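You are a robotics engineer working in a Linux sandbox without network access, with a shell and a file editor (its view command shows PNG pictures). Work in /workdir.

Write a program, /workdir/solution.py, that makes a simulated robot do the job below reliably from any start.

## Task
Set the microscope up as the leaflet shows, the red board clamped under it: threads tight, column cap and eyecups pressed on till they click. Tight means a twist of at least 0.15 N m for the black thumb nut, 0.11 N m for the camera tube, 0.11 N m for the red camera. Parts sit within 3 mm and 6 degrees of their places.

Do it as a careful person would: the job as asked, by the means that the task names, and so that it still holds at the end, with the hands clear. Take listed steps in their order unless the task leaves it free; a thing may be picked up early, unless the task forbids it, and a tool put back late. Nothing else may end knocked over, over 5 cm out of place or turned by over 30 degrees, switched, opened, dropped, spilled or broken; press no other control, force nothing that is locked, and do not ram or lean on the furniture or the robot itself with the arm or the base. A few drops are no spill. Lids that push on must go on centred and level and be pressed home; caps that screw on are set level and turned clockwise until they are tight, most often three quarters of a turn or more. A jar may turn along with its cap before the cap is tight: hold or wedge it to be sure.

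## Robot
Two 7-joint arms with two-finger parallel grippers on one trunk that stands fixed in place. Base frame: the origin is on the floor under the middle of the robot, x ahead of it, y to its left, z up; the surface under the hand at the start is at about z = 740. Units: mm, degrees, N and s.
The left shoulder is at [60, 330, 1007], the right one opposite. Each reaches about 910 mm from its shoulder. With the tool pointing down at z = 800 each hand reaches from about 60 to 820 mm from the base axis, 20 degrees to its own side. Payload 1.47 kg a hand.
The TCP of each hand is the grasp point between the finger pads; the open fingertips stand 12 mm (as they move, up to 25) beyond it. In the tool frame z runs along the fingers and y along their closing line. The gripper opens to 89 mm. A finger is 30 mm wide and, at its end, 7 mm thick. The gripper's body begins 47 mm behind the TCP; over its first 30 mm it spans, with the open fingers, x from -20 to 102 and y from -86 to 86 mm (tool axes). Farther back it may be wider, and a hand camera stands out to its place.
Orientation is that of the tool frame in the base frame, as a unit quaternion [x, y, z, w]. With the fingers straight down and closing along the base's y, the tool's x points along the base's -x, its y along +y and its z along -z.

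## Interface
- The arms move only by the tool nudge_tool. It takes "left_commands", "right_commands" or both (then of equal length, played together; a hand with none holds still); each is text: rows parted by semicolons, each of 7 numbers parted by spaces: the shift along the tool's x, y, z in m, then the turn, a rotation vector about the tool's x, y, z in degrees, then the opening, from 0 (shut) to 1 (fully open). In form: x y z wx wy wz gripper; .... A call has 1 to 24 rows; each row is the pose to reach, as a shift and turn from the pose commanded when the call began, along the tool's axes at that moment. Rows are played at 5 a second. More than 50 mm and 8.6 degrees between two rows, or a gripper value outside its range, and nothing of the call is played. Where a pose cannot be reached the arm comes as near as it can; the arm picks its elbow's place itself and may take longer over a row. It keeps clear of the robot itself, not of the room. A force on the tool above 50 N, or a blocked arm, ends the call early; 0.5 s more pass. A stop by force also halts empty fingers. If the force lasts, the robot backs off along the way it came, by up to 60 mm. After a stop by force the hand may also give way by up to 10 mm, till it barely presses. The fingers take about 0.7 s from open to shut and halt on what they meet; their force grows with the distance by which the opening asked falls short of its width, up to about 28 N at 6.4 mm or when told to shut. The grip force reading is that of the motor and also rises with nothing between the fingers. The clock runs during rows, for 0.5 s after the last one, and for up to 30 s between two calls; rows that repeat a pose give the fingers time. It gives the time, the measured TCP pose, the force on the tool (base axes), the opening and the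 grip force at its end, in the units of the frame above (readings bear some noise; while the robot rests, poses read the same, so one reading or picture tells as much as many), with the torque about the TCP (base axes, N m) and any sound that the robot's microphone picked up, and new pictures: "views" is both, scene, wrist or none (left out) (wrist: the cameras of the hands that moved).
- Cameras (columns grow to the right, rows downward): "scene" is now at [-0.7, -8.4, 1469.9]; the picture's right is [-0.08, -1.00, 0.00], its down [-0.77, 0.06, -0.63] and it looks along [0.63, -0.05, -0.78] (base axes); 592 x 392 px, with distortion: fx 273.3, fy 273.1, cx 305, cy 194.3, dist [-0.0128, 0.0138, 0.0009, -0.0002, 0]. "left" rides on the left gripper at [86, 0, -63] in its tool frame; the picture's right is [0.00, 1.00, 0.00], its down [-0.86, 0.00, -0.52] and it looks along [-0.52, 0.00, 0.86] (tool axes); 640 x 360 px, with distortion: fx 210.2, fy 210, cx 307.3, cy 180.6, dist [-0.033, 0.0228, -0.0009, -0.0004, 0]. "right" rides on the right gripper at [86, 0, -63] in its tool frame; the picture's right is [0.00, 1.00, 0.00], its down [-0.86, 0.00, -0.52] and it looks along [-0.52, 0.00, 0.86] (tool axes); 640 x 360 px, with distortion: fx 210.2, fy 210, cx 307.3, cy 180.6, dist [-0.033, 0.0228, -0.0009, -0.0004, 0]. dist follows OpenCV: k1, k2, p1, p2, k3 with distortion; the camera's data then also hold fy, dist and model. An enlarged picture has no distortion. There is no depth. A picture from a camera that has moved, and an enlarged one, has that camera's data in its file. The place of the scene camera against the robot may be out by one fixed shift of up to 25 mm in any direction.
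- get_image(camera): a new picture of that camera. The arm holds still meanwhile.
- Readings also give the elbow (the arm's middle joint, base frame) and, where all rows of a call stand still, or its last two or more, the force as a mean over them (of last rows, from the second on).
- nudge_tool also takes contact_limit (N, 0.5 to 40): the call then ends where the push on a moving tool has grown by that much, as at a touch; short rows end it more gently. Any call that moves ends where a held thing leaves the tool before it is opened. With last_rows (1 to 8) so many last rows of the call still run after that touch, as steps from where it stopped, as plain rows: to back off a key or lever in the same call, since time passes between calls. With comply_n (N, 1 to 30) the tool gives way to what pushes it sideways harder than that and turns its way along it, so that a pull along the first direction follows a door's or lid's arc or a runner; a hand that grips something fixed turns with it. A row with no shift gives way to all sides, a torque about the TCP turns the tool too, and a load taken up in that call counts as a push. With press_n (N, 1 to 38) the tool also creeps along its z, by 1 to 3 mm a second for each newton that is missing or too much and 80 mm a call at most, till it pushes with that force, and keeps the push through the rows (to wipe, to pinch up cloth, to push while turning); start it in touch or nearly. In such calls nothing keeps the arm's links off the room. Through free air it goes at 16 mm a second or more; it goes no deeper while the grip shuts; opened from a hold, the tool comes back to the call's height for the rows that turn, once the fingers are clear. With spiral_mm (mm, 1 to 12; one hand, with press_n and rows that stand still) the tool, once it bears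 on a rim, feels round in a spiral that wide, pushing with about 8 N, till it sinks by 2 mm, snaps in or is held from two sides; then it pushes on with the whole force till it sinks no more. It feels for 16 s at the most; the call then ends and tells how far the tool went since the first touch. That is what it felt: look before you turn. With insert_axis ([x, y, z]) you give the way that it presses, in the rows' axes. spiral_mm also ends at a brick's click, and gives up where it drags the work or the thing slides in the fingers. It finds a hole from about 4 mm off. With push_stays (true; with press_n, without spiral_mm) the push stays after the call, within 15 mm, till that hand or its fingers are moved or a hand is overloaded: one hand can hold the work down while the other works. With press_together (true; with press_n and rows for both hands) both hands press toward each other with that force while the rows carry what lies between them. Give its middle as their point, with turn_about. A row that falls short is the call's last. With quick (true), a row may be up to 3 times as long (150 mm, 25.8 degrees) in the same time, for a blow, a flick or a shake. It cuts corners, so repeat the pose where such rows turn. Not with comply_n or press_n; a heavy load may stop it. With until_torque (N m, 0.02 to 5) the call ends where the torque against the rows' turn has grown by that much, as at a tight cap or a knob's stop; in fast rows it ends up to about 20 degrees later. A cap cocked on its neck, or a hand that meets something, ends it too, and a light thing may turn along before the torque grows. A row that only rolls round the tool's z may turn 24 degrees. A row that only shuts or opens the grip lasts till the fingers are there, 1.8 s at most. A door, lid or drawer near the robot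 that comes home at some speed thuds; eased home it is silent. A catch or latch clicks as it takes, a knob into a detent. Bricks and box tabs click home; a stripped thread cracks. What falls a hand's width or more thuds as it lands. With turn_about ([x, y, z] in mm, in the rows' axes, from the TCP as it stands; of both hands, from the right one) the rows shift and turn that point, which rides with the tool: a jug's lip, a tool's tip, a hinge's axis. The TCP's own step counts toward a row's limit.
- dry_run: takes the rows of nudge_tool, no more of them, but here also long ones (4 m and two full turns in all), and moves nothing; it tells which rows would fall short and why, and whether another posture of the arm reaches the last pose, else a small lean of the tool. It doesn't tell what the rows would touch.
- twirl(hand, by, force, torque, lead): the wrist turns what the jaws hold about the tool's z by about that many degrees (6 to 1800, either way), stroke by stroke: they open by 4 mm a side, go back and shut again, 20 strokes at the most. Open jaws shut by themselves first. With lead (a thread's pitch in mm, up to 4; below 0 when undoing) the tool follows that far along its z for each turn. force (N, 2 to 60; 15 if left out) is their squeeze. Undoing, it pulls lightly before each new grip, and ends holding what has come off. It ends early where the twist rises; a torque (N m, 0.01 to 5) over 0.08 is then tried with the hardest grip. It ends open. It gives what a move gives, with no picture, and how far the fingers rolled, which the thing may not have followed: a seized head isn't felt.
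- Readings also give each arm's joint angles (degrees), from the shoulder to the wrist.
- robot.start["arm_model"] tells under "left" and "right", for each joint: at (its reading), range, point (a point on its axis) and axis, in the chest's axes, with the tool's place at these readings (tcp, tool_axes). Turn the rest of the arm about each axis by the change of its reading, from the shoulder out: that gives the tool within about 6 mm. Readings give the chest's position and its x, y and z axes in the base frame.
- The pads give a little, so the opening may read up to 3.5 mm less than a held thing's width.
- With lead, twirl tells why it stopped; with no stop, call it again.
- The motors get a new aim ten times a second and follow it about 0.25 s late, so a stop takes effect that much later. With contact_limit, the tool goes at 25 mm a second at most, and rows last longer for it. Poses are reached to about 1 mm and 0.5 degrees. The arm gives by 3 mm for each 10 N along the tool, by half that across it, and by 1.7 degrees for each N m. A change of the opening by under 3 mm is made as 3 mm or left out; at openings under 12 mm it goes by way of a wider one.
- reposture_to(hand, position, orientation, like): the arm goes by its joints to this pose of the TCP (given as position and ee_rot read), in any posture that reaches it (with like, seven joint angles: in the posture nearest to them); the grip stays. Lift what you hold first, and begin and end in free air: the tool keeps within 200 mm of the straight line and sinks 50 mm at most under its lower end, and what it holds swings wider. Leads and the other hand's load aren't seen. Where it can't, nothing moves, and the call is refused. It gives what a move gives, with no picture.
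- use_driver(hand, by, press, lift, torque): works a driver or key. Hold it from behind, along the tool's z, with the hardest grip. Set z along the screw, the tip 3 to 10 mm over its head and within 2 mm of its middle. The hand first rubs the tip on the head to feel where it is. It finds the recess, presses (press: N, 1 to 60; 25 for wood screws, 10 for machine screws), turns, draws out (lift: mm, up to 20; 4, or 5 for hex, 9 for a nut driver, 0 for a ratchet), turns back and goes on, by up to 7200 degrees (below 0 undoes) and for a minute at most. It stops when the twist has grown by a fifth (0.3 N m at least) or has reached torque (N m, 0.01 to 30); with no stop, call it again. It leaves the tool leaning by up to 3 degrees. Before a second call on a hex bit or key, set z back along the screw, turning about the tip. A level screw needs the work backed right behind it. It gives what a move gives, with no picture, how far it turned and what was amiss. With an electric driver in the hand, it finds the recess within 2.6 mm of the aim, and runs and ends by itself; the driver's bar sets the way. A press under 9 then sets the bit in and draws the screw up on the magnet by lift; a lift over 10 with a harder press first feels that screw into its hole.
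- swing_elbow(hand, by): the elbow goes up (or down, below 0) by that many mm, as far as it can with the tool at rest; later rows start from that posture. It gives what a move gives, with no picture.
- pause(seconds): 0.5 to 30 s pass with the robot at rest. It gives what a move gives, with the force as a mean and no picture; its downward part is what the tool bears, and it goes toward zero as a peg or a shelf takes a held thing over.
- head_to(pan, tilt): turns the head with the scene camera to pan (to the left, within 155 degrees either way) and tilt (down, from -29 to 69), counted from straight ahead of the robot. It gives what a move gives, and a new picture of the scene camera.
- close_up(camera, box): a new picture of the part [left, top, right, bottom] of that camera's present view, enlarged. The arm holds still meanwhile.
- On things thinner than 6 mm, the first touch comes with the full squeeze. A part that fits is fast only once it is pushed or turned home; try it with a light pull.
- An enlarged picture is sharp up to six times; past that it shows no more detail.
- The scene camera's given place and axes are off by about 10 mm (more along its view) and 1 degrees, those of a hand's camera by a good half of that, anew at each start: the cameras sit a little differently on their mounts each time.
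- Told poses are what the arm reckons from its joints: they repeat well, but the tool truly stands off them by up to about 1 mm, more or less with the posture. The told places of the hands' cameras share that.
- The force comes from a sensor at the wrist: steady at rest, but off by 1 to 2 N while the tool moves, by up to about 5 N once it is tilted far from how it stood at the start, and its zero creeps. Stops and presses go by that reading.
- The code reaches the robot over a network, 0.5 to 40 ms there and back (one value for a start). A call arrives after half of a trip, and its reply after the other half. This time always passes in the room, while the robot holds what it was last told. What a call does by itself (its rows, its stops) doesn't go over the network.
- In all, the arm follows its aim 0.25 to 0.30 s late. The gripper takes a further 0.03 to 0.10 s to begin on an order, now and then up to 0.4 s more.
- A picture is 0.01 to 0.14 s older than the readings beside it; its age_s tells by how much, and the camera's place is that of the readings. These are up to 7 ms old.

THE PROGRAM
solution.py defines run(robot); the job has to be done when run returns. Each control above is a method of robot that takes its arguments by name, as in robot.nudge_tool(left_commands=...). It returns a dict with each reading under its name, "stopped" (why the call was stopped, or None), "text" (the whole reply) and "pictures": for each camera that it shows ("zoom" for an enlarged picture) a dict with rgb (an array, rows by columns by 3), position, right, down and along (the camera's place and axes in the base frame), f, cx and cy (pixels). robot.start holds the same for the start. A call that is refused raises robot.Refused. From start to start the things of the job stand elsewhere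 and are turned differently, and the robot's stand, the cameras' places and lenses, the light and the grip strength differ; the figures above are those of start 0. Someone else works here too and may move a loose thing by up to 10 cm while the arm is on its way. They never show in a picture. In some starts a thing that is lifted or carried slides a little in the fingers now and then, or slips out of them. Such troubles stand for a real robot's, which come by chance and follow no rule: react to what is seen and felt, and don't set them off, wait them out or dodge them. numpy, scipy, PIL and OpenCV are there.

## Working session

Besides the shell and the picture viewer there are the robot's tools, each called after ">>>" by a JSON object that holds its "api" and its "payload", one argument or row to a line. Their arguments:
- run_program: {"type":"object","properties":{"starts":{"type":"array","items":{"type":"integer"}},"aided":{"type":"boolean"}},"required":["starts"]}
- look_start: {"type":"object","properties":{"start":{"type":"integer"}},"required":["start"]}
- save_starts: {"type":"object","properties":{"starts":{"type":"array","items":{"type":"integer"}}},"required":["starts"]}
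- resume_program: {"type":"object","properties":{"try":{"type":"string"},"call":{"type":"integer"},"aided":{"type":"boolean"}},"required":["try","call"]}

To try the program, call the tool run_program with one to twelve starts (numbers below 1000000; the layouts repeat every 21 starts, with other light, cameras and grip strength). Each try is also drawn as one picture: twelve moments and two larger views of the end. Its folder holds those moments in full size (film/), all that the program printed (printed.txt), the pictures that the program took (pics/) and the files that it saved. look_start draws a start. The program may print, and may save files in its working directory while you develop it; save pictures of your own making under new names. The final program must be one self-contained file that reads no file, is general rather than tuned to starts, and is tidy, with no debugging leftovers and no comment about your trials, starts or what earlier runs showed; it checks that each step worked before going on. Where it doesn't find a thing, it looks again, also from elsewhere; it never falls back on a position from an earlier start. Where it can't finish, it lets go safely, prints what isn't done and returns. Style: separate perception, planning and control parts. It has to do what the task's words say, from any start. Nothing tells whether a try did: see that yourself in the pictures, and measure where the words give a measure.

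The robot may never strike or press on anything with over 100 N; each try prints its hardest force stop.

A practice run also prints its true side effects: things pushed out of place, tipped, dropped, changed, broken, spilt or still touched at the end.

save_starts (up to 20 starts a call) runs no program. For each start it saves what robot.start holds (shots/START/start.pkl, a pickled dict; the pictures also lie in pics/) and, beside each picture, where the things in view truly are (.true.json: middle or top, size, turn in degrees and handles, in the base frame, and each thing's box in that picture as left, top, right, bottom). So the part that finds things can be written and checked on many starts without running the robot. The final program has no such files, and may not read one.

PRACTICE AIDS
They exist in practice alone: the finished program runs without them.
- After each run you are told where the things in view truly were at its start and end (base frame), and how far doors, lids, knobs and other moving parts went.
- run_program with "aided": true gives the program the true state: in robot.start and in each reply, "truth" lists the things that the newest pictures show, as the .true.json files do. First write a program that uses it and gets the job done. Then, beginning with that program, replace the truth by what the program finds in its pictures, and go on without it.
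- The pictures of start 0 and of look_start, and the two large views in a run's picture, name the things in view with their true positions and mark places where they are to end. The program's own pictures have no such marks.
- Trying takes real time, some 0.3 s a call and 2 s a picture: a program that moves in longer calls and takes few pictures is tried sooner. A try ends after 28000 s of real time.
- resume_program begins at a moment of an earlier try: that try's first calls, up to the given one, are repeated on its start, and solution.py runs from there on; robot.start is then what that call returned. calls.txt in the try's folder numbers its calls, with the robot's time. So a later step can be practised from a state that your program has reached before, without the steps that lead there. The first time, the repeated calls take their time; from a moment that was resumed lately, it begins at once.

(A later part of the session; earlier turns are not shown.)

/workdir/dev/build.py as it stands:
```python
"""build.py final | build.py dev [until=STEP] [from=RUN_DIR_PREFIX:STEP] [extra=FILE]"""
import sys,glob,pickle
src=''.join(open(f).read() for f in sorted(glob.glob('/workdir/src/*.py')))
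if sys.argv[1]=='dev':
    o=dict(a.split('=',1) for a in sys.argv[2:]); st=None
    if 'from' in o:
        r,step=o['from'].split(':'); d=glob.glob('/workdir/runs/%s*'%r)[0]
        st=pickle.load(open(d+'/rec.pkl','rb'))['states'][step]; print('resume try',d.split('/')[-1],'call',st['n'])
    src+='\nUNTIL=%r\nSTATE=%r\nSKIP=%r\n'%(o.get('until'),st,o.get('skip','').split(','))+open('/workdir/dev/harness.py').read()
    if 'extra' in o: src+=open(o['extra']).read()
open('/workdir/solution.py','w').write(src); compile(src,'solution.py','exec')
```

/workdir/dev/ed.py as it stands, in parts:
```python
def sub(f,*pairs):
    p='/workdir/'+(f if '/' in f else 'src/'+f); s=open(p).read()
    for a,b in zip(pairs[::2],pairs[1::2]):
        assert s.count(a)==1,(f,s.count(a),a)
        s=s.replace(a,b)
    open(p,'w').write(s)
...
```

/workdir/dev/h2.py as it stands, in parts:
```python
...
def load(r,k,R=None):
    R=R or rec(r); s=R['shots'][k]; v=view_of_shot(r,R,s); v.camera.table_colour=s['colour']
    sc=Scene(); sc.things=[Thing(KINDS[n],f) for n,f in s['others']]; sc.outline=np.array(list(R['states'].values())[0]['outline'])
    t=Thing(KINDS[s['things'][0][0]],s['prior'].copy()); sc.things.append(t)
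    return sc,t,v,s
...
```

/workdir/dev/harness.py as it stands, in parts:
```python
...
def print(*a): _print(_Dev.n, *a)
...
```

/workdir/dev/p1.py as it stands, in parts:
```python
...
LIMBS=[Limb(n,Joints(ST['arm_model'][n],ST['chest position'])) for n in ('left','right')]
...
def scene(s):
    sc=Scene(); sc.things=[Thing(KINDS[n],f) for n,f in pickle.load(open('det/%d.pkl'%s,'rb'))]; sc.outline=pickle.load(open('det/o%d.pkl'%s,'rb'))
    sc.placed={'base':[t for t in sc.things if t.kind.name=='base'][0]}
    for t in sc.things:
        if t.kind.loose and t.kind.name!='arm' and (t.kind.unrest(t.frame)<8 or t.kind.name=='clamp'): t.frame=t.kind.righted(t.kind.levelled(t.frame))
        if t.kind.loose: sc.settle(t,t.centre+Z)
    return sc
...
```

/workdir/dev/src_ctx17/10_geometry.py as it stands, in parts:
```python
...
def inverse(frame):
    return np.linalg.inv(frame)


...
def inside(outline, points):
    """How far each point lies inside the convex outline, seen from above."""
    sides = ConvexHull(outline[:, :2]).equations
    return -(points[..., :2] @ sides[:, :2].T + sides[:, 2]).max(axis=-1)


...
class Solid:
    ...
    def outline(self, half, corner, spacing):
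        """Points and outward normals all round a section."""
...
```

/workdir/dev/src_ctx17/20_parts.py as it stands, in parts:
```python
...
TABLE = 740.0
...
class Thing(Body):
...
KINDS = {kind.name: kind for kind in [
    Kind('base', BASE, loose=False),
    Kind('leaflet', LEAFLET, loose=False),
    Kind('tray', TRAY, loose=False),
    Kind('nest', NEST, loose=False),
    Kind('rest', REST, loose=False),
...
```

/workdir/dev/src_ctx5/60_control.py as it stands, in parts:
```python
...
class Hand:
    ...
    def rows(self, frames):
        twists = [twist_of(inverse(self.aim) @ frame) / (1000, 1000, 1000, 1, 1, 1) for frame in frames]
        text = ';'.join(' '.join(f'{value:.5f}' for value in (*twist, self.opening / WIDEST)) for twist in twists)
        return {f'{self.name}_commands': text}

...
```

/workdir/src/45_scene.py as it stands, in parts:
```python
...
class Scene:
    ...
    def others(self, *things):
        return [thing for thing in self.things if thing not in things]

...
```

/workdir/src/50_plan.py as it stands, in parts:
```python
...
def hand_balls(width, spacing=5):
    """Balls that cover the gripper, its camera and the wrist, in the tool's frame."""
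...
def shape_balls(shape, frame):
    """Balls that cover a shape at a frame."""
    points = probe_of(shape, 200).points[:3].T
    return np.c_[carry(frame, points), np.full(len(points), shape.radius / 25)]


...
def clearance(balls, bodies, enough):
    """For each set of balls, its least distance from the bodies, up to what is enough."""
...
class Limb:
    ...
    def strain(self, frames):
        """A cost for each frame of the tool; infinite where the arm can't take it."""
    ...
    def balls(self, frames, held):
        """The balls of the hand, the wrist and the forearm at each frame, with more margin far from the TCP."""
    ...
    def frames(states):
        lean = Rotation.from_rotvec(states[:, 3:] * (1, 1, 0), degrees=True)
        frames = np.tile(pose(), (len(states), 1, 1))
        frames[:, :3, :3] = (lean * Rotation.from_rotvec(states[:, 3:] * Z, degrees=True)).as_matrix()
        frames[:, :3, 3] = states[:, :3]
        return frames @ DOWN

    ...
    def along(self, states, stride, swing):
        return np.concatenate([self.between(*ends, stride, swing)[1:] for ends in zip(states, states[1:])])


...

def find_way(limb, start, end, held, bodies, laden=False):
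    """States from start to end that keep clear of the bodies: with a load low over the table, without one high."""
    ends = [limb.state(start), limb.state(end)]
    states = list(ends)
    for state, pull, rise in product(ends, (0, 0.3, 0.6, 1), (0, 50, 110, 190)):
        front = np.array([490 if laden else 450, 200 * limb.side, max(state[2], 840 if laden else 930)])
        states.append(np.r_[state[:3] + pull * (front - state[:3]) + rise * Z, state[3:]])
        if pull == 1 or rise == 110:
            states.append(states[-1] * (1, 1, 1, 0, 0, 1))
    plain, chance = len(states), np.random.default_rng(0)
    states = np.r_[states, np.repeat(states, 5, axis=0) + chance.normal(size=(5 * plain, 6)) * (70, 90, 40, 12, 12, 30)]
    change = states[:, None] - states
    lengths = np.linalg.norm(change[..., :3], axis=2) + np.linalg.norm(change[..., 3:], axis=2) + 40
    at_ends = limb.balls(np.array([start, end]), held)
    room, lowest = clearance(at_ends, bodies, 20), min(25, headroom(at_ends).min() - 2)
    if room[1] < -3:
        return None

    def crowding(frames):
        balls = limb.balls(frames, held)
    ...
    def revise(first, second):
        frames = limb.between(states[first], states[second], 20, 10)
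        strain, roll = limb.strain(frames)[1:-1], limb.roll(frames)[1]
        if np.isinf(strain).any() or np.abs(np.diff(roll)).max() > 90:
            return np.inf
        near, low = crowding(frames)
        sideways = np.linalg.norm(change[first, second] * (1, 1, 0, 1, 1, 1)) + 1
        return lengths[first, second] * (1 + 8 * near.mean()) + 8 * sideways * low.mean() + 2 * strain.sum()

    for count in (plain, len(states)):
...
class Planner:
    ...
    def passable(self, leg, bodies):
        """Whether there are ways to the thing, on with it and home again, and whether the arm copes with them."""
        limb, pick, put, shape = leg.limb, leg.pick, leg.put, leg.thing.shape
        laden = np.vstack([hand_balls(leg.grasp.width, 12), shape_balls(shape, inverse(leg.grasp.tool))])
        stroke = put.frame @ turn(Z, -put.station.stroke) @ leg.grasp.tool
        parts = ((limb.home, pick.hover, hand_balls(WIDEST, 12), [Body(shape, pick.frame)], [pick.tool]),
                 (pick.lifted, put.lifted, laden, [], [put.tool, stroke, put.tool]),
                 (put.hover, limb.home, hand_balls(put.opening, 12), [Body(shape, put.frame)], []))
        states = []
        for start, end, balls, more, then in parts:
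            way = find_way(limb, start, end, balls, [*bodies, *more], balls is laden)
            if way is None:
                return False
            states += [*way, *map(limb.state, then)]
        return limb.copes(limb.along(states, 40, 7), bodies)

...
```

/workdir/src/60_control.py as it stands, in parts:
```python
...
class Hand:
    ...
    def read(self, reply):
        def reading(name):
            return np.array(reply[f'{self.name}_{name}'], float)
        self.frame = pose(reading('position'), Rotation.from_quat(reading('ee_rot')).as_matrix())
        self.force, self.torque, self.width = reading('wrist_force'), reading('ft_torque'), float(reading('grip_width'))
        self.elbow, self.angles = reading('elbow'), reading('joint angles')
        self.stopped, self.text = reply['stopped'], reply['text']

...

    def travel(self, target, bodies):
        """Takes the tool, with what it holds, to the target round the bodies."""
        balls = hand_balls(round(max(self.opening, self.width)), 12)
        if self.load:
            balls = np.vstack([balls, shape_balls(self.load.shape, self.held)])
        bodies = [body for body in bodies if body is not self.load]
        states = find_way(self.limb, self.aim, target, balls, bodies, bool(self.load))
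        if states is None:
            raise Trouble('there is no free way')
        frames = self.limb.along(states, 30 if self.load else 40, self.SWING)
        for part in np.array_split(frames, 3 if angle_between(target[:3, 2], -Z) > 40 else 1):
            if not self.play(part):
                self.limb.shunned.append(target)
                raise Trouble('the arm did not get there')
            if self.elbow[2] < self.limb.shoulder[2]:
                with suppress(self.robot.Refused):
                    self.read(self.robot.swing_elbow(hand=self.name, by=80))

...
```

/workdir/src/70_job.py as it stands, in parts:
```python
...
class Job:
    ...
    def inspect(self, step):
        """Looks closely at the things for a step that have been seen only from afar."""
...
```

```bash
cd /workdir/dev; export OMP_NUM_THREADS=1 OPENBLAS_NUM_THREADS=1; cat > p6.py <<'E'
from p1 import *
import inspect
new='outline' in inspect.signature(find_way).parameters
L={l.name:l for l in LIMBS}; rows=[]
for f in sorted(glob.glob('/tmp/ways*.pkl')):
    for w in pickle.load(open(f,'rb')):
        limb=L[w['limb']]; B=[Thing(KINDS[n],fr) for n,fr in w['others']]; shape=KINDS[w['kind']].shape
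        held=np.vstack([hand_balls(w['width'],12),shape_balls(shape,inverse(w['tool']))]); t=time.time()
        way=find_way(limb,w['start'],w['end'],held,B,w['outline'] if new else True); t=time.time()-t
        if way is None: print('NONE',f,w['kind']); continue
        F=limb.along(way,30,7); p=F[:,:3,3]; h=p[:,2]-TABLE-25
        d=np.minimum(inside(w['outline'],p),p[:,0]-398)
        risk=0.5*np.exp(-d/(15+0.35*h))
        rows.append((w['kind'],len(F),risk.sum(),risk.mean(),h.mean(),clearance(limb.balls(F[1:-2],held),B,40).min() if len(F)>3 else 40,t))
A=np.array([r[1:] for r in rows]); K=np.array([r[0] for r in rows])
print('n rows risk-sum risk-mean height clear time')
for k in dict.fromkeys(K): print('%-9s'%k,(K==k).sum(),A[K==k].mean(0).round(3).tolist())
print('all',A.mean(0).round(3).tolist(),'max t',A[:,-1].max())
E
python3 p6.py
cat > /tmp/e2.py <<'E'
from ed import *
sub('50_plan.py',
'''def find_way(limb, start, end, held, bodies, laden=False):
    """States from start to end that keep clear of the bodies: with a load low over the table, without one high."""
    ends = [limb.state(start), limb.state(end)]
    states = list(ends)
    for state, pull, rise in product(ends, (0, 0.3, 0.6, 1), (0, 50, 110, 190)):
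        front = np.array([490 if laden else 450, 200 * limb.side, max(state[2], 840 if laden else 930)])
        states.append(np.r_[state[:3] + pull * (front - state[:3]) + rise * Z, state[3:]])
        if pull == 1 or rise == 110:
            states.append(states[-1] * (1, 1, 1, 0, 0, 1))
    plain, chance = len(states), np.random.default_rng(0)
    states = np.r_[states, np.repeat(states, 5, axis=0) + chance.normal(size=(5 * plain, 6)) * (70, 90, 40, 12, 12, 30)]
''','''def waypoints(limb, ends, laden):
    """The ends, and states above them and toward free places in front of the microscope and beside it."""
    pulls = [(490 if laden else 450, 200, pull) for pull in (0, 0.3, 0.6, 1)] + [(610, 290, 1)] * laden
    yield from ends
    for state, (x, y, pull), rise in product(ends, pulls, (0, 50, 110, 190)):
        free = np.array([x, y * limb.side, max(state[2], 840 if laden else 930)])
        yield (waypoint := np.r_[state[:3] + pull * (free - state[:3]) + rise * Z, state[3:]])
        if pull == 1 or rise == 110:
            yield waypoint * (1, 1, 1, 0, 0, 1)


def find_way(limb, start, end, held, bodies, outline=None):
    """States from start to end that keep clear of the bodies: high or, with a load, low and well inside the outline."""
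    laden = outline is not None
    states = list(waypoints(limb, [limb.state(start), limb.state(end)], laden))
    plain, scatter = len(states), np.random.default_rng(0).normal(size=(240, 6)) * (70, 90, 40, 12, 12, 30)
    states = np.r_[states, np.take(states, np.arange(240) * plain // 240, axis=0) + scatter]
''',
'''        return lengths[first, second] * (1 + 8 * near.mean()) + 8 * sideways * low.mean() + 2 * strain.sum()
''','''        brink = np.maximum(1 - inside(outline, frames[:, :3, 3]) / (0.8 * (frames[:, 2, 3] - TABLE)), 0).sum() if laden else 0
        return lengths[first, second] * (1 + 8 * near.mean()) + 8 * sideways * low.mean() + 2 * strain.sum() + 120 * brink
''',
"[*bodies, *more], balls is laden)","[*bodies, *more], self.scene.outline if balls is laden else None)")
sub('60_control.py',
'''    def travel(self, target, bodies):
        """Takes the tool, with what it holds, to the target round the bodies."""''','''    def travel(self, target, scene):
        """Takes the tool, with what it holds, to the target round the things of the scene."""''',
'''        bodies = [body for body in bodies if body is not self.load]
        states = find_way(self.limb, self.aim, target, balls, bodies, bool(self.load))
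''','''        states = find_way(self.limb, self.aim, target, balls, scene.others(self.load), self.load and scene.outline)
''')
import re
p='/workdir/src/70_job.py'; s=open(p).read(); s,n=re.subn(r'(hand\.travel\(.*), self\.scene\.things\)',r'\1, self.scene)',s); print(n); open(p,'w').write(s)
E
PYTHONPATH=. python3 /tmp/e2.py; sed -n 147p harness.py; python3 p6.py
```

```text
n rows risk-sum risk-mean height clear time
holder    11 [14.455, 0.512, 0.025, 98.452, 33.056, 0.315]
board     10 [9.5, 0.122, 0.013, 85.373, 37.05, 0.142]
clamp     23 [16.565, 0.248, 0.013, 88.562, 31.246, 0.168]
nut       21 [19.333, 0.577, 0.03, 98.726, 36.547, 0.146]
sleeve    12 [29.167, 2.475, 0.076, 255.633, 37.755, 0.199]
lamp      32 [27.844, 1.197, 0.037, 93.294, 32.982, 0.308]
arm       10 [35.0, 1.823, 0.052, 223.564, 36.874, 0.14]
cap       10 [26.1, 1.426, 0.05, 191.211, 39.916, 0.124]
zoom      13 [23.308, 2.038, 0.077, 224.637, 38.065, 0.138]
head      12 [23.667, 2.323, 0.089, 203.107, 39.079, 0.102]
eyepiece  20 [26.55, 4.824, 0.182, 269.029, 33.968, 0.315]
eyecup    20 [24.45, 4.785, 0.205, 258.273, 33.757, 0.376]
tube      23 [25.391, 2.303, 0.085, 166.163, 31.233, 0.344]
camera    10 [23.1, 1.469, 0.064, 250.257, 38.936, 0.111]
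all [23.414, 1.936, 0.074, 169.496, 34.902, 0.232] max t 1.6935076713562012
7
            h.travel(pose(sc.placed['tube'].centre) @ shift(-55, 185 * limb.side, -25) @ turn(Z, -70 * limb.side) @ turn(Y, -42) @ DOWN, sc.things)
n rows risk-sum risk-mean height clear time
holder    11 [13.909, 0.325, 0.019, 96.993, 33.121, 0.488]
board     10 [9.5, 0.122, 0.013, 85.373, 37.05, 0.179]
clamp     23 [16.696, 0.247, 0.012, 88.572, 30.083, 0.232]
nut       21 [19.619, 0.519, 0.026, 99.473, 35.937, 0.235]
sleeve    12 [29.0, 1.658, 0.061, 252.503, 36.5, 0.438]
lamp      32 [28.531, 0.873, 0.029, 94.06, 34.852, 0.42]
arm       10 [34.4, 1.541, 0.045, 219.91, 33.14, 0.325]
cap       10 [25.9, 1.297, 0.046, 188.928, 39.358, 0.187]
zoom      13 [25.385, 1.652, 0.059, 227.045, 35.311, 0.569]
head      12 [24.25, 1.487, 0.061, 199.018, 35.131, 0.731]
eyepiece  20 [29.45, 3.318, 0.116, 236.196, 23.192, 1.35]
eyecup    20 [25.95, 3.141, 0.126, 226.044, 26.588, 1.734]
tube      23 [25.304, 1.681, 0.067, 153.691, 31.823, 0.572]
camera    10 [22.3, 1.168, 0.053, 243.246, 34.434, 0.44]
all [23.974, 1.394, 0.053, 161.793, 32.653, 0.602] max t 4.893420457839966
```

```bash
cd /workdir/dev; export OMP_NUM_THREADS=1 OPENBLAS_NUM_THREADS=1; sed -i '147s/sc.things)/sc)/' harness.py; echo "print('clear pct',np.percentile(A[:,4],[0,2,5,10,25]).round(1))" >> p6.py; python3 p6.py | tail -2 & sleep 5; sed -i 's/+ 120 \* brink/+ 50 * brink/' ../src/50_plan.py; python3 p6.py | tail -7; wait
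```

```text
head      12 [24.583, 1.642, 0.065, 201.647, 37.424, 0.495]
eyepiece  20 [28.05, 3.746, 0.135, 247.677, 29.344, 1.241]
eyecup    20 [26.15, 3.572, 0.141, 238.731, 31.422, 1.43]
tube      23 [25.391, 1.687, 0.067, 153.824, 31.831, 0.56]
camera    10 [22.4, 1.186, 0.053, 244.227, 36.489, 0.342]
all [23.819, 1.492, 0.057, 164.031, 33.949, 0.526] max t 2.539947748184204
clear pct [ 9.7 13.2 15.9 22.  31.7]
all [23.974, 1.394, 0.053, 161.793, 32.653, 0.596] max t 4.707987546920776
clear pct [ 9.7 11.6 14.1 19.5 29.2]
```

```bash
cd /workdir/dev; export OMP_NUM_THREADS=1 OPENBLAS_NUM_THREADS=1; sed -i 's/+ 50 \* brink/+ 60 * brink/' ../src/50_plan.py; (python3 p1.py $(seq 0 9) > /tmp/p1_a.txt 2>&1 & python3 p1.py $(seq 10 19) > /tmp/p1_b.txt 2>&1; wait); cat /tmp/p1_a.txt /tmp/p1_b.txt > /tmp/p1_18.txt; grep -c . /tmp/p1_18.txt /tmp/p1_after.txt; grep -i "none\|NO ROUTE\|MISSING\|Error" /tmp/p1_18.txt | cut -c1-150; grep "^[0-9]" /tmp/p1_18.txt | awk '{printf "%s:%s ",$1,$NF}'; echo; grep "^[0-9]" /tmp/p1_after.txt | awk '{printf "%s:%s ",$1,$NF}'
```

```text
Still running in the background as job /tmp/bash_jobs.1000/d0d3e0d7290c (pid 4825).
```

```bash
cat /tmp/bash_jobs.1000/d0d3e0d7290c/stdout; cd /workdir/dev; python3 build.py dev; cat harness.py | sed -n 100,175p
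```

```text
/tmp/p1_18.txt:104
/tmp/p1_after.txt:103
   EARLY tube None [inf] 28s
   EARLY tube None [inf] 28s
   right lamp: MISSING [] 0s
0:215s 1:77s 2:47s 3:60s 4:68s 5:65s 6:51s 7:72s 8:46s 9:51s 10:51s 11:65s 12:76s 13:102s 14:86s 15:64s 16:93s 17:43s 18:60s 19:53s 
0:104s 1:49s 2:31s 3:46s 4:54s 5:40s 6:40s 7:62s 8:39s 9:47s 10:42s 11:41s 12:51s 13:74s 14:52s 15:51s 16:61s 17:39s 18:55s 19:44s def lower(*a):
    r = _lower(*a); say(' lower left %.1f' % r); return r
_insert = insert
def insert(hand, target, axis, *a):
    r = _insert(hand, target, axis, *a); say(' insert', r, _v(hand.frame[:3, 3] - target[:3, 3])); return r
@_wrap(Screwing, 'run')
def _(old, s, *a):
    _Dev.hush = True; s.log = []; n = _Dev.n; z = s.start.copy()
    r = None
    try: r = old(s, *a); return r
    finally:
        _Dev.hush = False; say(' screw', r and round(r, 3), 'idle', _v(np.mean(s.idles[-5:] or [[0]], axis=0), 2), 'calls %d-%d' % (n, _Dev.n), 'strokes', len(s.log), 'angle %.0f' % s.angle, 'went', _v(carry(inverse(z), s.start[:3, 3])), 'twists', ' '.join('%.0f' % (100 * t) for t in s.twists[-50:]), 'F', ' '.join(s.log[:2] + s.log[-3:]))
@_wrap(Screwing, 'regrip')
def _(old, s):
    s.log.append(_v(s.hand.force - s.free, 0)); return old(s)
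@_wrap(Job, 'check')
def _(old, s, hand, thing, step):
    def rel(): seat = s.seat_of(step); return _v(twist_of(inverse(seat) @ thing.kind.nearest(thing.frame, seat)))
    felt = rel()
    try: return old(s, hand, thing, step)
    finally: say(' check', 'felt', felt, 'seen', rel(), 'at', _v(thing.centre))
@_wrap(Job, 'do')
def _(old, s, step):
    if step.name in s.scene.placed: return True
    _Dev.step = step.name; _Dev.states.setdefault(step.name + '2' * (step.name in _Dev.states), _state(s)); say('== %s  call %d  real %.0fs' % (step.name, _Dev.n, _tm.time() - _Dev.t0))
    if step.name == UNTIL: raise SystemExit
    try: return old(s, step)
    finally: _truth(s)
def _truth(job):
    robot = job.hands['left'].robot
    if 'truth' not in robot.start: return
    T = robot.get_image(camera='scene')['truth']; T = T['things'] if isinstance(T, dict) else T; b = job.scene.placed['base'].frame
    say(' TRUTH', '; '.join('%s %g,%g,%g y%g t%g' % (t['name'].split()[-1], *t['centre'], t.get('yaw', 0), t.get('tilt', 0)) for t in T if abs(t['centre'][0] - b[0, 3] - 20) < 115 and abs(t['centre'][1] - b[1, 3]) < 115))
@_wrap(Job, '__init__')
def _(old, s, robot):
    old(s, robot); _Dev.job = s
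@_wrap(Job, 'first_survey')
def _(old, s):
    return _restore(s, STATE) if STATE else old(s)
def _final():
    from PIL import Image
    job = _Dev.job; sc = job.scene
    if 'camera' not in sc.placed: return
    t = Thing(KINDS['sleeve'], sc.placed['head'].frame @ shift(-5, 0, 25)); ims = []
    for limb in job.planner.limbs:
        with suppress(Trouble):
            h = job.hands[limb.name]; h.opening = WIDEST
            h.travel(pose(sc.placed['tube'].centre) @ shift(-55, 185 * limb.side, -25) @ turn(Z, -70 * limb.side) @ turn(Y, -42) @ DOWN, sc)
            v = h.view_of(np.vstack([surroundings(sc.placed[n], 8) for n in ('camera', 'head', 'left eyecup', 'right eyecup', 'cap')])); ims.append(v.rgb)
            for n in ('tube', 'camera', 'left eyecup', 'right eyecup'):
                th = sc.placed[n]; seat = job.seat_of([x for x in STEPS if x.name == n][0])
            job.go_home(h)
    if ims: Image.fromarray(np.hstack([np.asarray(i, np.uint8) for i in ims])).save('end.png')
_run = run
def run(robot):
    if not _Dev.f: _Dev.f = open('log.txt', 'w')
    import faulthandler, signal
    faulthandler.dump_traceback_later(_Dev.limit + 300, exit=True, file=_Dev.f)
    def _late(*a): say('WATCHDOG', ''.join(_tb.format_stack()[-8:])); raise SystemExit
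    with suppress(Exception): signal.signal(signal.SIGALRM, _late); signal.alarm(_Dev.limit)
    rec = _Rec(robot); start = dict(robot.start)
    if STATE: start['pictures'] = {n: dict(f=210, cx=320, cy=180, position=np.zeros(3)) for n in ('left', 'right')}; rec.start = start
    try: _run(rec); _final()
    except SystemExit: pass
    except Exception: say(_tb.format_exc()); print(_tb.format_exc()[-300:])
    finally:
        faulthandler.cancel_dump_traceback_later()
        with suppress(Exception): signal.alarm(0)
        start['pictures'] = {c: {a: b for a, b in p.items() if a != 'rgb'} for c, p in start['pictures'].items()}
        if not _Dev.quiet: _pk.dump(dict(start=start, replies=_Dev.replies, states=_Dev.states, shots=_Dev.shots, resumed=STATE), open('rec.pkl', 'wb'))
        print('calls', _Dev.n, 'placed', len(_Dev.job.scene.placed) - 1, 'real %.0fs' % (_tm.time() - _Dev.t0))
```

```bash
grep -c MISSING /tmp/p1_after.txt; df -h /workdir | tail -1; du -sh /workdir/runs
```

```text
1
/dev/vda        252G  3.1G   79G   4% /
1.6G	/workdir/runs
```

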